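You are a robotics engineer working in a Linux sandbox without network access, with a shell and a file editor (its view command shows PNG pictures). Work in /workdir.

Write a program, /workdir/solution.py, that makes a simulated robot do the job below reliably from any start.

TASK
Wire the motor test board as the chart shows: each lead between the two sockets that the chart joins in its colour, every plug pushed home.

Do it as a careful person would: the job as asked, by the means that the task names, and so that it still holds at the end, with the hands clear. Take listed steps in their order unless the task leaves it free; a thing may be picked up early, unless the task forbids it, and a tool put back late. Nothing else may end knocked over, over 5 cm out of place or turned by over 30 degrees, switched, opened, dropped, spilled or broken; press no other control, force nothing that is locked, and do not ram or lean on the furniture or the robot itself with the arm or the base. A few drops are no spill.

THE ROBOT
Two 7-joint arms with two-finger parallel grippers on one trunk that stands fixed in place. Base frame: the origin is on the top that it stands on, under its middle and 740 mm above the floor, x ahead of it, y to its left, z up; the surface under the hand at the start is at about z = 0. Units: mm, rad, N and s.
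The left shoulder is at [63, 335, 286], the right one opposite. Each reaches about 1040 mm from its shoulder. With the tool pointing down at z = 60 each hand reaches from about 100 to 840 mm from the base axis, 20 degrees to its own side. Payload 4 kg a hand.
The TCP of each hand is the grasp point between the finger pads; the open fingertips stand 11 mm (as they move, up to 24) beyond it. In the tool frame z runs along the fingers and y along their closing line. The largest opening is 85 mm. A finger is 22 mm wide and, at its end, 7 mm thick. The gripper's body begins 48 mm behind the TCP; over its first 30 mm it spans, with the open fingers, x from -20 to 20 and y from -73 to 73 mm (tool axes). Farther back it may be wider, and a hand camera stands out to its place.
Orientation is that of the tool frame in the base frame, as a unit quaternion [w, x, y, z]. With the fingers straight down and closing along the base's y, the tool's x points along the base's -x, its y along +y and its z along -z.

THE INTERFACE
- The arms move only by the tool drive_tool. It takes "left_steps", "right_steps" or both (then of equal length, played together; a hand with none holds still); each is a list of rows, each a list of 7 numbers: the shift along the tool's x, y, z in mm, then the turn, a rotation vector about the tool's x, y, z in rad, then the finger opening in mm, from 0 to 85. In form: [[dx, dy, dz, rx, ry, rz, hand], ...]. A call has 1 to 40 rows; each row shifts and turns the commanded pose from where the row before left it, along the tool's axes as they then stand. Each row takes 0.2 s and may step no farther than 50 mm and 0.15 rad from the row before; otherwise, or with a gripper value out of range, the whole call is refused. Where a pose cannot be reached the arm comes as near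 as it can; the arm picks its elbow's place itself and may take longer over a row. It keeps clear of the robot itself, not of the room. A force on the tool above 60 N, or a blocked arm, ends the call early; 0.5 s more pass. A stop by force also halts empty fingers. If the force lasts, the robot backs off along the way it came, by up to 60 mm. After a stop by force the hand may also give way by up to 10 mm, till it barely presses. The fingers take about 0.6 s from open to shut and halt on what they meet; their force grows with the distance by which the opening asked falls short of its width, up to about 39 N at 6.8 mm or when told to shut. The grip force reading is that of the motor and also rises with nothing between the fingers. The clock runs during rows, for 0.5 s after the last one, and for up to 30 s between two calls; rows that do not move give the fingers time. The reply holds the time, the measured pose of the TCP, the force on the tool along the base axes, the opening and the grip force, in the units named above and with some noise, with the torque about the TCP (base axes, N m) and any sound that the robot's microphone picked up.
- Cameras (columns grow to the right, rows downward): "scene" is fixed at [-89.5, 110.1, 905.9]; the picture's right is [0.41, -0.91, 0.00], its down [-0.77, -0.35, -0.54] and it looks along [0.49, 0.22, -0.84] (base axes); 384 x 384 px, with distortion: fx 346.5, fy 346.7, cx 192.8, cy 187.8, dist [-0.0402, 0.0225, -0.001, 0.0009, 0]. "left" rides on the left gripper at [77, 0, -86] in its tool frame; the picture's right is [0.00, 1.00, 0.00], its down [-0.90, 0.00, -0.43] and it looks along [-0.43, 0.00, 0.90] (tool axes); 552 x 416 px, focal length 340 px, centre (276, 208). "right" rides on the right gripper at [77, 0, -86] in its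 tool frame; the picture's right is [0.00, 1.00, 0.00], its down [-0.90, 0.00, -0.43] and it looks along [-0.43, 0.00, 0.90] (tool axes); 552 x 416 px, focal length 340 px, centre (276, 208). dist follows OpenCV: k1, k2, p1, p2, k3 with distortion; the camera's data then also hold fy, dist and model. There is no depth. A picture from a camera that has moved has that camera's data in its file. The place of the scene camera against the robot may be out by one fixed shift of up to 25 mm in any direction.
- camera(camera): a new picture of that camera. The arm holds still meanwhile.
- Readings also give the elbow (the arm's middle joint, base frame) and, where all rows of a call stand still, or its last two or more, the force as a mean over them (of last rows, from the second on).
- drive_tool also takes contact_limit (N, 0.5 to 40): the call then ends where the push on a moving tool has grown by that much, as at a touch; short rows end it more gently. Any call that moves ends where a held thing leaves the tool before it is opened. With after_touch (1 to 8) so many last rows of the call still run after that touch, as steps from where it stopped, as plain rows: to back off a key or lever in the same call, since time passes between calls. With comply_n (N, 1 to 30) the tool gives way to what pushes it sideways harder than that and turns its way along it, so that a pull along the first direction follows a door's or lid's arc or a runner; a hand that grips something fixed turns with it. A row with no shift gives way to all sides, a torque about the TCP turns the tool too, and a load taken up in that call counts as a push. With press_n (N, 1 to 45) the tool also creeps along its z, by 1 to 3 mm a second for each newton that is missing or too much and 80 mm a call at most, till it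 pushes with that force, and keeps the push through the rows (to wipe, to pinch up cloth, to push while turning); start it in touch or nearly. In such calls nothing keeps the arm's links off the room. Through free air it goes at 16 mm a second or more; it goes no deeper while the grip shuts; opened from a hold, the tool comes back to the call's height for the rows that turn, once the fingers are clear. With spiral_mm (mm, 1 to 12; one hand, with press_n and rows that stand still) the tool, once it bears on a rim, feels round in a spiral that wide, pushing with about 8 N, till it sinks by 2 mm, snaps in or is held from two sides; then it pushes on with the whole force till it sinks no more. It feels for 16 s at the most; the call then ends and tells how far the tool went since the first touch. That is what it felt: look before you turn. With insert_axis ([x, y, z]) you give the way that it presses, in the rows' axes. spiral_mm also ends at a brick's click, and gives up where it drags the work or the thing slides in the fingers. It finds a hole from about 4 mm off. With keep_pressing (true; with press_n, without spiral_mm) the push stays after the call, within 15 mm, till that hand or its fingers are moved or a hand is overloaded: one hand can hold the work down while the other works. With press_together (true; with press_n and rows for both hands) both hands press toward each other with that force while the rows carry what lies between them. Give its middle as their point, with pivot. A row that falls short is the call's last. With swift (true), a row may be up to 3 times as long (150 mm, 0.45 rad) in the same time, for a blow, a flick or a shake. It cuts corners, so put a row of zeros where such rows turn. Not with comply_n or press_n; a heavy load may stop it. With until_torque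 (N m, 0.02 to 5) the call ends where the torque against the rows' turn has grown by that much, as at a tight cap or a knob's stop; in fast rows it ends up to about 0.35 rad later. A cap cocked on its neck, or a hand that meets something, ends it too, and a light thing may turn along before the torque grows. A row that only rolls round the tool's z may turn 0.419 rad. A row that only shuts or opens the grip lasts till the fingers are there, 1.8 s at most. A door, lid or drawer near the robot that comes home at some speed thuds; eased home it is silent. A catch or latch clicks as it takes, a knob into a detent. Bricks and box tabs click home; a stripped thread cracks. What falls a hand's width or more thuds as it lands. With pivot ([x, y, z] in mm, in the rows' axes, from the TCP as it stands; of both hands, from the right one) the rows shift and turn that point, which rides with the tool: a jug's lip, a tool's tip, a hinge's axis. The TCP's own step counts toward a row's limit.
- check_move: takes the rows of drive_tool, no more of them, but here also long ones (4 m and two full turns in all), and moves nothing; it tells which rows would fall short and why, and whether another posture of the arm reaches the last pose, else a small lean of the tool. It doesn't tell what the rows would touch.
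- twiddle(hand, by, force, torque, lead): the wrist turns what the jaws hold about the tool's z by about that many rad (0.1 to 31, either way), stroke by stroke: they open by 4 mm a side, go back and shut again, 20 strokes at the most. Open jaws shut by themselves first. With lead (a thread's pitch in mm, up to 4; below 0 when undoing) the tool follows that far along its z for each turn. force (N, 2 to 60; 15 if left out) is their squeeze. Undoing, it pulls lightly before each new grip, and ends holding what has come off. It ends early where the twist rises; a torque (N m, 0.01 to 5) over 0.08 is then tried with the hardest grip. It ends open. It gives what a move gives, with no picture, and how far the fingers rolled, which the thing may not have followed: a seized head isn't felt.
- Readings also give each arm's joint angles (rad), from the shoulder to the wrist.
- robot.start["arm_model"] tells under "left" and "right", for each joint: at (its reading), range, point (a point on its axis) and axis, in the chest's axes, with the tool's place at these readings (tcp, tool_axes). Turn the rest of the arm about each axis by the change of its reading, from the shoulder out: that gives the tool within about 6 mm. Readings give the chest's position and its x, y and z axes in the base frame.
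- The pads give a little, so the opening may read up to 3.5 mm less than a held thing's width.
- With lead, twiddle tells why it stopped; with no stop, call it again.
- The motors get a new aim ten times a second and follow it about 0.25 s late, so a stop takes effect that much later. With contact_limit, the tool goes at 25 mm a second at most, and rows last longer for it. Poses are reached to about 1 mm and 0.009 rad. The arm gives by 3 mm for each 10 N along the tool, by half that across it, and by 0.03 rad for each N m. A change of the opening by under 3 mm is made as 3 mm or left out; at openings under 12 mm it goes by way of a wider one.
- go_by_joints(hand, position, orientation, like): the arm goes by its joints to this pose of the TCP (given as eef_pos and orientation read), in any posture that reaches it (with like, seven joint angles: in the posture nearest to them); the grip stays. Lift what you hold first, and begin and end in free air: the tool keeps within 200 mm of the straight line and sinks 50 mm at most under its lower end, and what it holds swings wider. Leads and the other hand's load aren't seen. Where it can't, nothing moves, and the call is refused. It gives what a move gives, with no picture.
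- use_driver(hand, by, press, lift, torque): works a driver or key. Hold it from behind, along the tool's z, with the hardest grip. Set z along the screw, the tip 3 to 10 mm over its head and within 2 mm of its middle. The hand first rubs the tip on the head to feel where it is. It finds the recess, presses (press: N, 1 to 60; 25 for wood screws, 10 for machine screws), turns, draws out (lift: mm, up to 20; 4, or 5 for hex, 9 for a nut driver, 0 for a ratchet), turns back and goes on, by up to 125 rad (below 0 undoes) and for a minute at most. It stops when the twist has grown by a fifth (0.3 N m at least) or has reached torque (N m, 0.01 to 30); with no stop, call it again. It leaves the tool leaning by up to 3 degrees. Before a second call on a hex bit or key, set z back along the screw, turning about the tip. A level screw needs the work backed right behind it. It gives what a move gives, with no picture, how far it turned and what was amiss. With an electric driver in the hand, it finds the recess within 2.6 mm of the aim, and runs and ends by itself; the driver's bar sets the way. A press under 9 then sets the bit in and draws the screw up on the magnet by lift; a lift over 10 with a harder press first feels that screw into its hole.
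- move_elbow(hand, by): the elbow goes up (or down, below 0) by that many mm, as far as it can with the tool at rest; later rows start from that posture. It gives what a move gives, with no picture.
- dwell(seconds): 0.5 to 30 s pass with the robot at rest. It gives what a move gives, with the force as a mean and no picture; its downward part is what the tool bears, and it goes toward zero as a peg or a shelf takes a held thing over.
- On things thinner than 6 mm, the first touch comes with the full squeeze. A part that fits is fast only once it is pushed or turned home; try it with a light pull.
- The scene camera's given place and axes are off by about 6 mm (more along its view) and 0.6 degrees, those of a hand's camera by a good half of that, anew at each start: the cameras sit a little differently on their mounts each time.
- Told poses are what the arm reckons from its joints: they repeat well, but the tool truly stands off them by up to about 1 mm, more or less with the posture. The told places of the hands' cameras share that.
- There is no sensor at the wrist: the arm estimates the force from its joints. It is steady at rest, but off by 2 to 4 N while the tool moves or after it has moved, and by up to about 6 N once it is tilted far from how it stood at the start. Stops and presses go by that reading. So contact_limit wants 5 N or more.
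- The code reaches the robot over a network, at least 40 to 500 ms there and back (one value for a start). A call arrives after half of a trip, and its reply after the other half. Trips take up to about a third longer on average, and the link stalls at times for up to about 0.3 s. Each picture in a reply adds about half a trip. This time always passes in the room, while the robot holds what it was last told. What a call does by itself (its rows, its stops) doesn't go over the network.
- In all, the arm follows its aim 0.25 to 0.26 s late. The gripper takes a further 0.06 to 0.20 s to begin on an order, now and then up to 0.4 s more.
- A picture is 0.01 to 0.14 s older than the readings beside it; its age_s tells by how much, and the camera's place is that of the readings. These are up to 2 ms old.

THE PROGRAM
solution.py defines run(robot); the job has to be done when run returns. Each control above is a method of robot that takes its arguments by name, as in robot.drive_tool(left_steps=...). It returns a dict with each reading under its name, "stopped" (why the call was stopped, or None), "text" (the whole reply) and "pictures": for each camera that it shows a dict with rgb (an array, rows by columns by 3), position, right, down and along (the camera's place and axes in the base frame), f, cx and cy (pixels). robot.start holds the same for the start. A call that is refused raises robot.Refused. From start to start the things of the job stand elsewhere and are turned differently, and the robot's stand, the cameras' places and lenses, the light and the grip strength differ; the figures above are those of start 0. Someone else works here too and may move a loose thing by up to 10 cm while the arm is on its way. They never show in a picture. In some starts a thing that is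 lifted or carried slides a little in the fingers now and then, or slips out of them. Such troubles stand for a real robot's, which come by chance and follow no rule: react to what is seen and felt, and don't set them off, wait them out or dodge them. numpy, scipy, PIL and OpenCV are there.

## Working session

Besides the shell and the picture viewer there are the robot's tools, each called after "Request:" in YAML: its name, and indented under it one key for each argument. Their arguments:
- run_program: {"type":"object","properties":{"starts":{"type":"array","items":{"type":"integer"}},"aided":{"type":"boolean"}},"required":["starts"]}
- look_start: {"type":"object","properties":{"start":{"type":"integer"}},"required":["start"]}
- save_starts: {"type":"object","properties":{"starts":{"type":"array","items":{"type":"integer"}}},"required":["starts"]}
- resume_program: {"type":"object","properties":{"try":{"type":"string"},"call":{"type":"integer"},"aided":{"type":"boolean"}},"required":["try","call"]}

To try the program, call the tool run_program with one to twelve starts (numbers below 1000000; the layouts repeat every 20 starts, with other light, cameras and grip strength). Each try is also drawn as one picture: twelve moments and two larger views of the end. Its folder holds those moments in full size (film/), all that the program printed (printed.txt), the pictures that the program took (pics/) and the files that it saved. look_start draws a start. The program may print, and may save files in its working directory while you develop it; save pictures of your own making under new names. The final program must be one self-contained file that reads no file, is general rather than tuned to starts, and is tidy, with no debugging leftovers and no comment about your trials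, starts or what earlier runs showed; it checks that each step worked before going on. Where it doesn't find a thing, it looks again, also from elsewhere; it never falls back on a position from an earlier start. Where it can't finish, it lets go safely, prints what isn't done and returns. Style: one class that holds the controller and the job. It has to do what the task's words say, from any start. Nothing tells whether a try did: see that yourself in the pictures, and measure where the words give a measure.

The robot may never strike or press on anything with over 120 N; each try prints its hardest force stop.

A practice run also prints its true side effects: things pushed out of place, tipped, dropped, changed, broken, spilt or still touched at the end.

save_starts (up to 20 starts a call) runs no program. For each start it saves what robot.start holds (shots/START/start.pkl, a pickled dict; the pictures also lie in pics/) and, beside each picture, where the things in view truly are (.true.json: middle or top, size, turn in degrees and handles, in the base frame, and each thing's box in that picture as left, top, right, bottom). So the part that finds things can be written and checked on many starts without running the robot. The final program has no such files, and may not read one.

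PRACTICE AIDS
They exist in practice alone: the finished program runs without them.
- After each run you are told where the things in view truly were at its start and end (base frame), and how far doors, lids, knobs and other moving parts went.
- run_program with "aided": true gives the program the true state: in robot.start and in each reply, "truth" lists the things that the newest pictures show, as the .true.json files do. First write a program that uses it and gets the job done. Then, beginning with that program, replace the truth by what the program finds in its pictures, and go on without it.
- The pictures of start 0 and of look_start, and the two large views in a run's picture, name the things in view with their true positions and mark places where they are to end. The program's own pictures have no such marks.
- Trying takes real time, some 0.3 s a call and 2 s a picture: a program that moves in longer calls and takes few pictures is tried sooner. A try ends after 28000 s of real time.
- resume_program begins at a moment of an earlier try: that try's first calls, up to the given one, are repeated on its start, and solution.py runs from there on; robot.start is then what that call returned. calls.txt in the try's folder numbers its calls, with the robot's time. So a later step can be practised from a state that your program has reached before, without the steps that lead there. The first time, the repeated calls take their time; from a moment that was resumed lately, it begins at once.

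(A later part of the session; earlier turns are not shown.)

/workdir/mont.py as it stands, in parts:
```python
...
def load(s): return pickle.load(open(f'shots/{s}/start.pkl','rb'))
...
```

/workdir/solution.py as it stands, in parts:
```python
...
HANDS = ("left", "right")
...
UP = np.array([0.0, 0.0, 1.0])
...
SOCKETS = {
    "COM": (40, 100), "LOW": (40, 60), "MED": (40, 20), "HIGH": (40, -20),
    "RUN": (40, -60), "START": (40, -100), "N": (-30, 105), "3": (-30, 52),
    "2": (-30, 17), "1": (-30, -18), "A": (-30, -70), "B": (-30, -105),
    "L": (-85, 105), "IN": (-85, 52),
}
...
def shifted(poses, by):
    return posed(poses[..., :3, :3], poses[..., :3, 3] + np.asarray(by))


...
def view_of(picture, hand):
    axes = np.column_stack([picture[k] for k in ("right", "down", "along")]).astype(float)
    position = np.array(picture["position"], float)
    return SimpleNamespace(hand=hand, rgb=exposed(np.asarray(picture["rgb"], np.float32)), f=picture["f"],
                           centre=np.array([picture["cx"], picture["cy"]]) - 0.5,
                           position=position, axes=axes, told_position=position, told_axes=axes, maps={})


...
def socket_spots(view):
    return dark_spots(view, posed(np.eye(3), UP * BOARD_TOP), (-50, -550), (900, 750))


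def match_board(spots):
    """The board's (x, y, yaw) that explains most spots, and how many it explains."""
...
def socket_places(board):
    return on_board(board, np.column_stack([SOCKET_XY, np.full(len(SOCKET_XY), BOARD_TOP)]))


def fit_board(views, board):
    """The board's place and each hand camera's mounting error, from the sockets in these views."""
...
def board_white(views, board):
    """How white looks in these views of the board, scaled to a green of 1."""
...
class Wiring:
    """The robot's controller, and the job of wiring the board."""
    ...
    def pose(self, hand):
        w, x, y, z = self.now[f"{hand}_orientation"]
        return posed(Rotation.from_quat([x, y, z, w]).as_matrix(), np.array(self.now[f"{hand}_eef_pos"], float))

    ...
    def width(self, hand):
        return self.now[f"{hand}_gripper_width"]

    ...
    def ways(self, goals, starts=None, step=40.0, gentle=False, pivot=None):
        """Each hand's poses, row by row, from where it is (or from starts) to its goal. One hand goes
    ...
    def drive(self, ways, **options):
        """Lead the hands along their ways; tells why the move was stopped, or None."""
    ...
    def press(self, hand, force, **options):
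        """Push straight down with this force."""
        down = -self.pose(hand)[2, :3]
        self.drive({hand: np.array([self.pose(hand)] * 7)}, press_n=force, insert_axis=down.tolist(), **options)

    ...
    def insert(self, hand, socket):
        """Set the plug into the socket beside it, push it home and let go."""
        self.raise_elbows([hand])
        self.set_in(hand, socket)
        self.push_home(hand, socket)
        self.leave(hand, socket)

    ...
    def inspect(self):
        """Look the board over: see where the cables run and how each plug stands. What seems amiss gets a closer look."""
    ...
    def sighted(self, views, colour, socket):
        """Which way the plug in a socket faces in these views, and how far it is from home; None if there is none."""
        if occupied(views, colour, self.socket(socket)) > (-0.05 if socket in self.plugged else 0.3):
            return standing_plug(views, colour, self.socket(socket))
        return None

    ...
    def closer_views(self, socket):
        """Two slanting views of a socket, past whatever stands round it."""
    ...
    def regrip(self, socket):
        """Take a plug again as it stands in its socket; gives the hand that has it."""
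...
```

```bash
cd /workdir; sed -n '912,972p;1256,1288p;1800,1870p;1930,1979p' solution.py; grep -n "" runs/039_start119/calls.txt | sed -n '178,205p' | tr '\n' ';'
```

```text
class Wiring:
    """The robot's controller, and the job of wiring the board."""

    def __init__(self, robot):
        self.robot = robot
        self.now = robot.start
        chest, axes = np.array(self.now["chest position"]), np.array(self.now["chest axes"])
        self.shoulder = {h: chest + np.array(self.now["arm_model"][h]["point"][1]) @ axes for h in HANDS}
        self.opening = {hand: 85.0 for hand in HANDS}
        self.camera_error = {hand: np.zeros(6) for hand in HANDS}
        self.white = {hand: np.ones(3) for hand in HANDS}
        self.board = None       # x, y and yaw
        self.chart = {}         # colour: its two sockets
        self.places = {}        # hand: the places where it could take a hanging plug
        self.plan = None        # how the lead in work is passed between the hands and plugged in
        self.overview = []      # the latest views of the table
        self.colour = None      # the lead in work
        self.held = {}          # hand: the pose of its plug in the tool frame
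        self.pulled = set()     # hands that have pulled their plug out of a socket, which may have turned it in the fingers
        self.plugged = set()    # sockets that have their plug
        self.home = set()       # those of them whose plug is home
        self.standing = {}      # socket: its plug's azimuth and how far it is from home, when last seen
        self.inspected = True   # whether the board was looked over since anything on it may have changed
        self.snapped = False    # whether the plug in work was heard to snap home, and not to come out again
        self.strands = {}       # colour: points on its lead, where that was last seen over the board
        self.strays = set()     # colours of loose leads that were seen to lie among the sockets
        self.shunned = []       # places from which the hand could not take a plug of the lead in work
        self.mended = []        # sockets whose plug needed mending, once for each time

    # Readings

    def pose(self, hand):
        w, x, y, z = self.now[f"{hand}_orientation"]
        return posed(Rotation.from_quat([x, y, z, w]).as_matrix(), np.array(self.now[f"{hand}_eef_pos"], float))

    def poses(self, hands=HANDS):
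        return {hand: self.pose(hand) for hand in hands}

    def roll(self, hand):
        return self.now[f"{hand}_joint angles"][6] * JOINT_SIGNS[hand][6]

    def contorted(self, hand):
        """Whether the arm's shoulder or wrist has turned over."""
        angles = self.now[f"{hand}_joint angles"]
        return abs(angles[2]) > 1.5 or angles[5] < 0

    def width(self, hand):
        return self.now[f"{hand}_gripper_width"]

    def listen(self, reply):
        """Note whether a reply tells of a plug that snaps home or pops out, and pass it on."""
        for sound in re.findall("snap|pop", " ".join(re.findall("heard: .*", reply.get("text", "")))):
            self.snapped = sound == "snap"
        return reply

    def picture(self, hand):
        picture = self.listen(self.robot.camera(camera=hand))["pictures"][hand]
        view = corrected(view_of(picture, hand), self.camera_error[hand])
        view.white = self.white[hand]
        return view

    def find_board(self):
        """Find the board, and learn from its sockets how each hand's camera truly sits."""
        middle = sum(self.pose(hand)[:3, 3] for hand in HANDS) / 2 * [1, 1, 0]
        elsewhere = (self.look(middle + shift, 450, hands=[hand]) for shift, hand in (
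            ([-130, 0, 0], HANDS[int(middle[1] < 0)]), ([-100, 220, 0], "left"), ([-100, -220, 0], "right"),
            ([60, 120, 0], "left"), ([60, -120, 0], "right")))
        first = (view_of(self.robot.start["pictures"][hand], hand) for hand in HANDS)
        for view in itertools.chain(first, elsewhere):
            board, count = match_board(socket_spots(view))
            if count >= 9:
                self.board = board
                break
        else:
            raise Trouble("the board is not to be seen")
        target = on_board(self.board, [-15, 0, BOARD_TOP])
        views = {}
        for hand in HANDS:
            rolls = np.array([2.3, 0.8, -0.8, -2.3]) * (1 if self.roll(hand) > 0 else -1)
            views[hand] = [self.look(target, distance, hands=[hand], roll=roll)
                           for roll, distance in zip(rolls, (330, 220, 330, 220))]
        self.board, self.camera_error = fit_board(views["left"] + views["right"], self.board)
        self.white = {hand: board_white(views[hand], self.board) for hand in HANDS}

    def read_chart(self):
        for distance, aside, down in ((420, 0, 0.75), (380, 0.3, 0.6), (380, -0.3, 0.6), (340, 0, 0.5)):
            sight = yawed(self.board[2]) @ [1, aside, -down]
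            self.chart = chart_pairs(self.look(on_board(self.board, [290, 0, 130]), distance, sight), self.board)
            if self.chart:
                return
        raise Trouble("the chart cannot be read")

    # Picking a lead up

            gaps = box_gaps(placed(np.linalg.inv(seats), self.cables), FINGER_PATH).min(-1, initial=99)
            costs += 4 * crowded(gaps, -np.inf, 15) + 5 * np.abs(turn)
            costs += [3 * sum(length(seat[:3, 3] - place) < 3 for place in self.shunned) for seat in seats]
            options.append((costs.min(), hand, seats[costs.argmin()]))
        cost, hand, seat = min(options, key=lambda option: option[0])
        if cost >= 100:
            raise Trouble(f"the plug in socket {socket} cannot be reached")
        self.shunned.append(seat[:3, 3])
        seat = shifted(seat, proud * UP)
        stops = self.retreat(hand, {hand: seat, OTHER[hand]: self.resting_pose(OTHER[hand], seat)[1]})
        self.rest(OTHER[hand], *(stop[hand] for stop in stops))
        self.opening[hand] = 24.0
        self.travel(hand, stops[2][hand])
        self.home.discard(socket)
        self.inspected = self.snapped = False
        if not self.drive(self.ways_through([self.poses([hand]), stops[1], stops[0]], step=5), contact_limit=12):
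            self.grip(hand, 0)
        if not 10 < self.width(hand) < 13.5:
            self.leave(hand, socket)
            raise Trouble(f"the fingers missed the plug in socket {socket}")
        self.held[hand] = holding(SLANT, GRIP_POINT)
        return hand

    def unplug(self, socket):
        """Pull a plug out; it stays in the hand, which is given."""
        hand = self.regrip(socket)
        self.drive(self.ways({hand: shifted(self.pose(hand), 34 * UP)}, step=2))
        self.check_hold(hand, self.picture(hand))
        if self.tip(hand)[2] < BOARD_TOP + 2:
            self.leave(hand, socket)
            raise Trouble(f"the plug in socket {socket} does not come out")
        self.plugged.remove(socket)
        self.pulled.add(hand)
        return hand

    def take_up(self, socket):
        """Take a lead off the board by the one plug that is in. If another lead has got between the fingers, put it back."""
        hand = self.unplug(socket)
        over = self.pose(hand)
        if not self.slip_out(hand, self.way_back, [15]):
            self.move(hand, over, step=10)
            self.insert(hand, socket)
            raise Trouble(f"another lead is caught with the {self.colour} plug")
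        self.rise(hand)

    def mend(self, socket):
        """Press a plug that is not home; if that was tried, pull it out to set it in afresh."""
        self.mended.append(socket)
        if self.mended.count(socket) % 2:
            hand = self.regrip(socket)
            self.push_home(hand, socket)
            self.leave(hand, socket)
        else:
            self.unplug(socket)

    # The job

    def faults(self, colour):
        return [socket for socket in self.chart[colour] if socket not in self.home]

    def advance(self):
        """Do the next step with the lead in work."""
        sockets = self.chart[self.colour]
        done = [socket for socket in sockets if socket in self.plugged]
        unfit = [hand for hand, hold in self.held.items() if hand in self.pulled or not insertable(hold)]
        if len(self.held) == 2:
            if unfit or list(self.held)[-1] not in self.plan.last:
                self.hand_over((unfit or self.plan.last)[0])
            else:
                self.plug_first()
        elif self.held and done:
    def let_go(self):
        for hand in list(self.held):
            if not self.attempt(self.put_down, hand):
                self.grip(hand, 30)

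    def clear_away(self, stray):
        """Take a loose lead off the board, where it is in the way."""
        colour, self.colour, self.overview = self.colour, stray, []
        for _ in range(3):
            if not self.held:
                self.attempt(self.pick)
        self.let_go()
        self.colour = colour

    def wire(self, colour):
        """Work on a lead till both its plugs are seen to be home. Where a step keeps failing, let go and begin anew."""
        self.colour, self.shunned = colour, []
        self.strays.discard(colour)
        failures = 0
        for _ in range(32):
            if failures == 7 or self.inspected and not self.faults(colour):
                break
            failures = 0 if self.attempt(self.advance) else failures + 1
            if failures == 3:
                self.let_go()
        self.let_go()

    def work(self):
        for step in (self.find_board, self.read_chart):
            if not any(self.attempt(step) for _ in range(3)):
                print("Not done: no lead is plugged in.")
                return
        self.places = {hand: self.hanging_places(hand) for hand in HANDS}
        # From the middle of the board outwards, so that the hands need not reach over leads that are in.
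        order = sorted(self.chart, key=lambda colour: sum(length(SOCKETS[socket]) for socket in self.chart[colour]))
        failures = dict.fromkeys(order, 0)
        for _ in range(3 * len(order)):
            left = [colour for colour in order if self.faults(colour) and failures[colour] < 3]
            if left:
                self.wire(min(left, key=failures.get))
                failures[self.colour] += bool(self.faults(self.colour))
        for hand in HANDS:
            self.attempt(self.rest, hand)
        for colour in order:
            for socket in self.faults(colour):
                print(f"Not done: the {colour} plug is not home in socket {socket}.")


def run(robot):
    Wiring(robot).work()
178:178 360.4 s camera;179:179 363.2 s drive_tool;180:180 365.1 s drive_tool;181:181 365.3 s camera;182:182 366.2 s drive_tool;183:183 368.1 s drive_tool;184:184 369.9 s drive_tool;185:185 371.8 s drive_tool;186:186 374.2 s drive_tool;187:187 374.3 s camera;188:188 378.6 s drive_tool;189:189 380.3 s drive_tool;190:190 382.0 s drive_tool;191:191 385.0 s drive_tool;192:192 390.7 s drive_tool;193:193 390.9 s camera;194:194 395.3 s drive_tool;195:195 398.9 s drive_tool;196:196 399.8 s drive_tool;197:197 399.9 s camera;198:198 400.9 s drive_tool;199:199 402.7 s drive_tool;200:200 404.6 s drive_tool;201:201 406.4 s drive_tool;202:202 407.9 s drive_tool;203:203 408.0 s camera;204:204 415.1 s drive_tool;205:205 419.8 s drive_tool;
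```

```bash
cd /workdir; export OMP_NUM_THREADS=1; sed -n '214,223p' solution.py; cat > dev/mkprobe.py <<'E'
import sys,glob,os,json,numpy as np
from PIL import Image
sys.path.insert(0,'/workdir/dev')
import final_v5 as S
run,socket,colour=sys.argv[1:4]
ps=sorted(glob.glob(run+'/pics/*.png'), key=lambda p:int(os.path.basename(p).split('_')[0]))
def V(p):
    d=json.load(open(p[:-4]+'.json')); d['rgb']=np.array(Image.open(p).convert('RGB'))
    return S.view_of(d, os.path.basename(p)[:-4].split('_')[1])
vs=[V(p) for p in ps if not os.path.basename(p).startswith('000')][:8]
print([v.hand for v in vs])
board,count=max((S.match_board(S.socket_spots(v)) for v in vs), key=lambda r:r[1])
board,err=S.fit_board(vs,board)
white={h:S.board_white([v for v in vs if v.hand==h],board).tolist() for h in S.HANDS}
print(board,count,err,white,S.socket_places(board).round())
open('/workdir/solution.py','w').write(open('/workdir/dev/final_v5.py').read()+f'''

def run(robot):
    s = Wiring(robot)
    s.board = np.array({board.tolist()}); s.camera_error = {{h: np.array(e) for h, e in {({h:e.tolist() for h,e in err.items()})}.items()}}
    s.white = {{h: np.array(e) for h, e in {white}.items()}}
    s.chart = dict(blue=("COM","N"), white=("LOW","1"), yellow=("MED","2"), red=("HIGH","3"), purple=("RUN","B"), green=("START","A"), brown=("L","IN"))
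    s.plugged = set(SOCKETS); s.colour = "{colour}"; s.standing = {{k: (0, 0) for k in SOCKETS}}; s.home = set(SOCKETS)
    s.opening = {{h: s.width(h) for h in HANDS}}
    def show(w, hand=None):
        print(w, hand and (s.pose(hand)[:3, 3].round(1), s.now[hand + "_force"]), re.findall("heard: .*", s.now["text"]), [t["centre"] for t in s.now.get("truth") or [] if t["name"] == "{colour} plug"])
    s.inspect(); show("inspected")
    s.standing["{socket}"] = s.sighted(s.closer_views("{socket}"), "{colour}", "{socket}"); print(s.standing["{socket}"])
    hand = s.regrip("{socket}"); show("gripped", hand)
    s.press(hand, 26); show("press26", hand)
    s.press(hand, 40); show("press40", hand)
    for k in range(9):
        s.drive(s.ways({{hand: shifted(s.pose(hand), (3 if k < 3 else 1.5) * UP)}})); show("up", hand)
''')
E
python3 dev/mkprobe.py runs/039_start119 3 red; tail -2 runs/039_start119/calls.txt
```

```text
def view_of(picture, hand):
    axes = np.column_stack([picture[k] for k in ("right", "down", "along")]).astype(float)
    position = np.array(picture["position"], float)
    return SimpleNamespace(hand=hand, rgb=exposed(np.asarray(picture["rgb"], np.float32)), f=picture["f"],
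                           centre=np.array([picture["cx"], picture["cy"]]) - 0.5,
                           position=position, axes=axes, told_position=position, told_axes=axes, maps={})


['left', 'left', 'left', 'left', 'left', 'right', 'right', 'right']
[482.28578742 295.29758664  -0.78572013] 14 {'left': array([ 0.11496214,  2.69904002,  0.45276392,  1.74547491, -3.02925968,
       -0.09559449]), 'right': array([ 0.19948008,  0.1260413 , -1.21343434,  4.48716993,  2.05702817,
        3.57052074])} {'left': [1.0669838062859336, 1.0, 0.9193964654283974], 'right': [1.029596498361218, 1.0, 0.9324620337956964]} [[581. 338.  30.]
 [553. 309.  30.]
 [525. 281.  30.]
 [496. 253.  30.]
 [468. 225.  30.]
 [440. 196.  30.]
 [535. 391.  30.]
 [498. 353.  30.]
 [473. 329.  30.]
 [448. 304.  30.]
 [412. 267.  30.]
 [387. 242.  30.]
 [496. 430.  30.]
 [459. 392.  30.]]
598 1223.5 s camera
599 1230.1 s drive_tool
```

Request:
resume_program:
  try: "039_start119"
  call: 599
  aided: true

```text
start 119: the program ran to its end; ended at 1291 s after 27 calls; force stops 0; side effects: red lead a is still touched; brown lead is still touched; picture: runs/040_start119/film.png
truly, at the start (base frame, mm): blue lead middle [651.0, 354.0, 3.0]; blue plug middle [557.0, 426.0, 6.0], turned 53.0 degrees; blue plug middle [746.0, 283.0, 6.0], turned 53.0 degrees; brown lead middle [742.0, 412.0, 3.0]; brown plug middle [649.0, 487.0, 6.0], turned 52.0 degrees; brown plug middle [835.0, 339.0, 6.0], turned 52.0 degrees; white lead middle [439.0, 84.0, 3.0]; white plug middle [358.0, 171.0, 6.0], turned 43.0 degrees; white plug middle [520.0, -4.0, 6.0], turned 43.0 degrees; yellow lead middle [654.0, 438.0, 3.0]; yellow plug middle [577.0, 528.0, 6.0], turned 41.0 degrees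; yellow plug middle [733.0, 349.0, 6.0], turned 41.0 degrees; red lead middle [375.0, 100.0, 3.0]; red plug middle [296.0, 189.0, 6.0], turned 42.0 degrees; red plug middle [454.0, 11.0, 6.0], turned 42.0 degrees; green lead middle [642.0, 545.0, 3.0]
truly, at the end (base frame, mm): blue lead middle [544.0, 344.0, 87.0]; blue plug middle [535.0, 391.0, 41.0], turned 161.0 degrees; blue plug middle [582.0, 338.0, 41.0], turned 150.0 degrees; brown lead middle [500.0, 386.0, 58.0]; brown plug middle [497.0, 430.0, 41.0], turned -40.0 degrees; brown plug middle [459.0, 392.0, 41.0], turned -49.0 degrees; white lead middle [505.0, 289.0, 96.0]; white plug middle [448.0, 304.0, 41.0], turned -179.0 degrees; white plug middle [553.0, 310.0, 41.0], turned 148.0 degrees; yellow lead middle [484.0, 271.0, 68.0]; yellow plug middle [473.0, 329.0, 41.0], turned 170.0 degrees; yellow plug middle [525.0, 281.0, 41.0], turned 169.0 degrees; red lead middle [507.0, 300.0, 100.0]; red plug middle [498.0, 353.0, 41.0], turned -65.0 degrees; red plug middle [496.0, 253.0, 41.0], turned -78.0 degrees; green lead middle [425.0, 237.0, 107.0]
inspected None [] [[498.0, 353.0, 42.0], [496.0, 253.0, 41.0]]
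(np.float64(0.4188790204786391), np.float64(-0.25))
gripped (array([492.7, 366.1,  63.2]), [-3.3, 0.3, 1.7]) [] [[498.0, 353.0, 42.0], [496.0, 253.0, 41.0]]
press26 (array([492.7, 366.4,  62.7]), [-9.3, 0.8, 26.1]) [] [[498.0, 353.0, 41.0], [496.0, 253.0, 41.0]]
press40 (array([492.7, 366.1,  56.2]), [-9.2, 0.6, 39.8]) [] [[498.0, 353.0, 41.0], [496.0, 253.0, 41.0]]
up (array([492.7, 366.1,  56.3]), [-10.0, 0.9, 31.7]) [] [[498.0, 353.0, 41.0], [496.0, 253.0, 41.0]]
up (array([492.7, 366.1,  56.3]), [-8.5, 0.6, 24.9]) [] [[498.0, 353.0, 41.0], [496.0, 253.0, 41.0]]
up (array([492.7, 366.1,  56.3]), [-7.5, 0.5, 18.3]) [] [[498.0, 353.0, 41.0], [496.0, 253.0, 41.0]]
up (array([492.7, 366. ,  56.3]), [-6.9, 0.5, 15.9]) [] [[498.0, 353.0, 41.0], [496.0, 253.0, 41.0]]
up (array([492.7, 366. ,  56.3]), [-6.1, 0.3, 11.3]) [] [[498.0, 353.0, 41.0], [496.0, 253.0, 41.0]]
up (array([492.7, 366. ,  56.4]), [-5.8, 0.0, 9.1]) [] [[498.0, 353.0, 41.0], [496.0, 253.0, 41.0]]
up (array([492.7, 365.9,  56.4]), [-4.9, 0.0, 4.5]) [] [[498.0, 353.0, 41.0], [496.0, 253.0, 41.0]]
up (array([492.7, 365.9,  56.5]), [-4.6, -0.1, 2.5]) [] [[498.0, 353.0, 41.0], [496.0, 253.0, 41.0]]
up (array([492.8, 365.8,  56.6]), [-3.4, 0.0, -1.1]) [] [[498.0, 353.0, 41.0], [496.0, 253.0, 41.0]]
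```

```bash
cd /workdir; export OMP_NUM_THREADS=1; sed -i 's/^    s.press(hand, 40); show("press40", hand)$//; s/range(9)/range(0)/' dev/mkprobe.py; python3 dev/mkprobe.py runs/038_start100 1 white | head -3; tail -1 runs/038_start100/calls.txt; tail -8 solution.py
```

```text
['left', 'left', 'left', 'left', 'right', 'right', 'right', 'right']
[446.27949518 261.07030795  -0.7844877 ] 14 {'left': array([ 3.90159134, -0.10748739,  0.34565703,  5.63863762, -3.8459682 ,
        5.26027956]), 'right': array([ 3.05913122, -0.77482517,  5.74399444, -7.95618369, -5.21096367,
647 1248.0 s drive_tool
        print(w, hand and (s.pose(hand)[:3, 3].round(1), s.now[hand + "_force"]), re.findall("heard: .*", s.now["text"]), [t["centre"] for t in s.now.get("truth") or [] if t["name"] == "white plug"])
    s.inspect(); show("inspected")
    s.standing["1"] = s.sighted(s.closer_views("1"), "white", "1"); print(s.standing["1"])
    hand = s.regrip("1"); show("gripped", hand)
    s.press(hand, 26); show("press26", hand)

    for k in range(0):
        s.drive(s.ways({hand: shifted(s.pose(hand), (3 if k < 3 else 1.5) * UP)})); show("up", hand)
```

Request:
resume_program:
  try: "038_start100"
  call: 647
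  aided: true

```text
start 100: the program ran to its end; ended at 1293 s after 16 calls; force stops 0; side effects: white lead b is still touched; green lead is still touched; purple lead is still touched; picture: runs/041_start100/film.png
truly, at the start (base frame, mm): blue lead middle [548.0, 418.0, 3.0]; blue plug middle [474.0, 512.0, 6.0], turned 39.0 degrees; blue plug middle [624.0, 327.0, 6.0], turned 41.0 degrees; brown lead middle [714.0, 374.0, 3.0]; brown plug middle [610.0, 433.0, 6.0], turned 61.0 degrees; brown plug middle [818.0, 316.0, 6.0], turned 61.0 degrees; white lead middle [358.0, 128.0, 3.0]; white plug middle [268.0, 205.0, 6.0], turned 50.0 degrees; white plug middle [449.0, 51.0, 6.0], turned 50.0 degrees; yellow lead middle [618.0, 318.0, 3.0]; yellow plug middle [563.0, 423.0, 6.0], turned 29.0 degrees; yellow plug middle [677.0, 215.0, 6.0], turned 30.0 degrees; red lead middle [369.0, 11.0, 3.0]; red plug middle [301.0, 109.0, 6.0], turned 35.0 degrees; red plug middle [438.0, -86.0, 6.0], turned 35.0 degrees; green lead middle [641.0, 504.0, 3.0]
truly, at the end (base frame, mm): blue lead middle [508.0, 309.0, 90.0]; blue plug middle [500.0, 356.0, 41.0], turned 159.0 degrees; blue plug middle [546.0, 303.0, 41.0], turned 140.0 degrees; brown lead middle [435.0, 374.0, 109.0]; brown plug middle [424.0, 357.0, 41.0], turned -160.0 degrees; brown plug middle [461.0, 395.0, 41.0], turned 169.0 degrees; white lead middle [471.0, 255.0, 94.0]; white plug middle [518.0, 274.0, 41.0], turned -50.0 degrees; white plug middle [413.0, 269.0, 41.0], turned 24.0 degrees; yellow lead middle [460.0, 249.0, 76.0]; yellow plug middle [438.0, 293.0, 41.0], turned 180.0 degrees; yellow plug middle [490.0, 246.0, 41.0], turned 161.0 degrees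; red lead middle [483.0, 258.0, 91.0]; red plug middle [461.0, 218.0, 41.0], turned 101.0 degrees; red plug middle [463.0, 318.0, 41.0], turned 161.0 degrees; green lead middle [414.0, 214.0, 72.0]
inspected None [] [[518.0, 274.0, 41.0], [413.0, 268.0, 42.0]]
(np.float64(0.4188790204786391), np.float64(0.25))
gripped (array([400.9, 264.2,  63.6]), [-0.3, 0.2, -0.9]) [] [[518.0, 274.0, 41.0], [413.0, 269.0, 42.0]]
press26 (array([401.1, 264. ,  62.6]), [-7.0, -11.6, 26.3]) [] [[518.0, 274.0, 41.0], [413.0, 269.0, 41.0]]
```

```bash
cd /workdir; cp dev/final_v5.py solution.py; md5sum solution.py runs/039_start123/solution.py runs/038_start100/solution.py; python3 -m py_compile solution.py && tail -4 solution.py
```

```text
9b85067dc3f356340b860f6f12798d90  solution.py
9b85067dc3f356340b860f6f12798d90  runs/039_start123/solution.py
9b85067dc3f356340b860f6f12798d90  runs/038_start100/solution.py


def run(robot):
    Wiring(robot).work()
```

```bash
cd /workdir; md5sum solution.py runs/039_start123/solution.py; tail -3 solution.py; cat runs/038_start1*/printed.txt runs/039_start1*/printed.txt | sort | uniq -c
```

```text
9b85067dc3f356340b860f6f12798d90  solution.py
9b85067dc3f356340b860f6f12798d90  runs/039_start123/solution.py

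def run(robot):
    Wiring(robot).work()
      5 Trouble: a plug has slipped from the fingers
      2 Trouble: the fingers missed the hanging brown plug
      1 Trouble: the white plug does not go into socket 1
```

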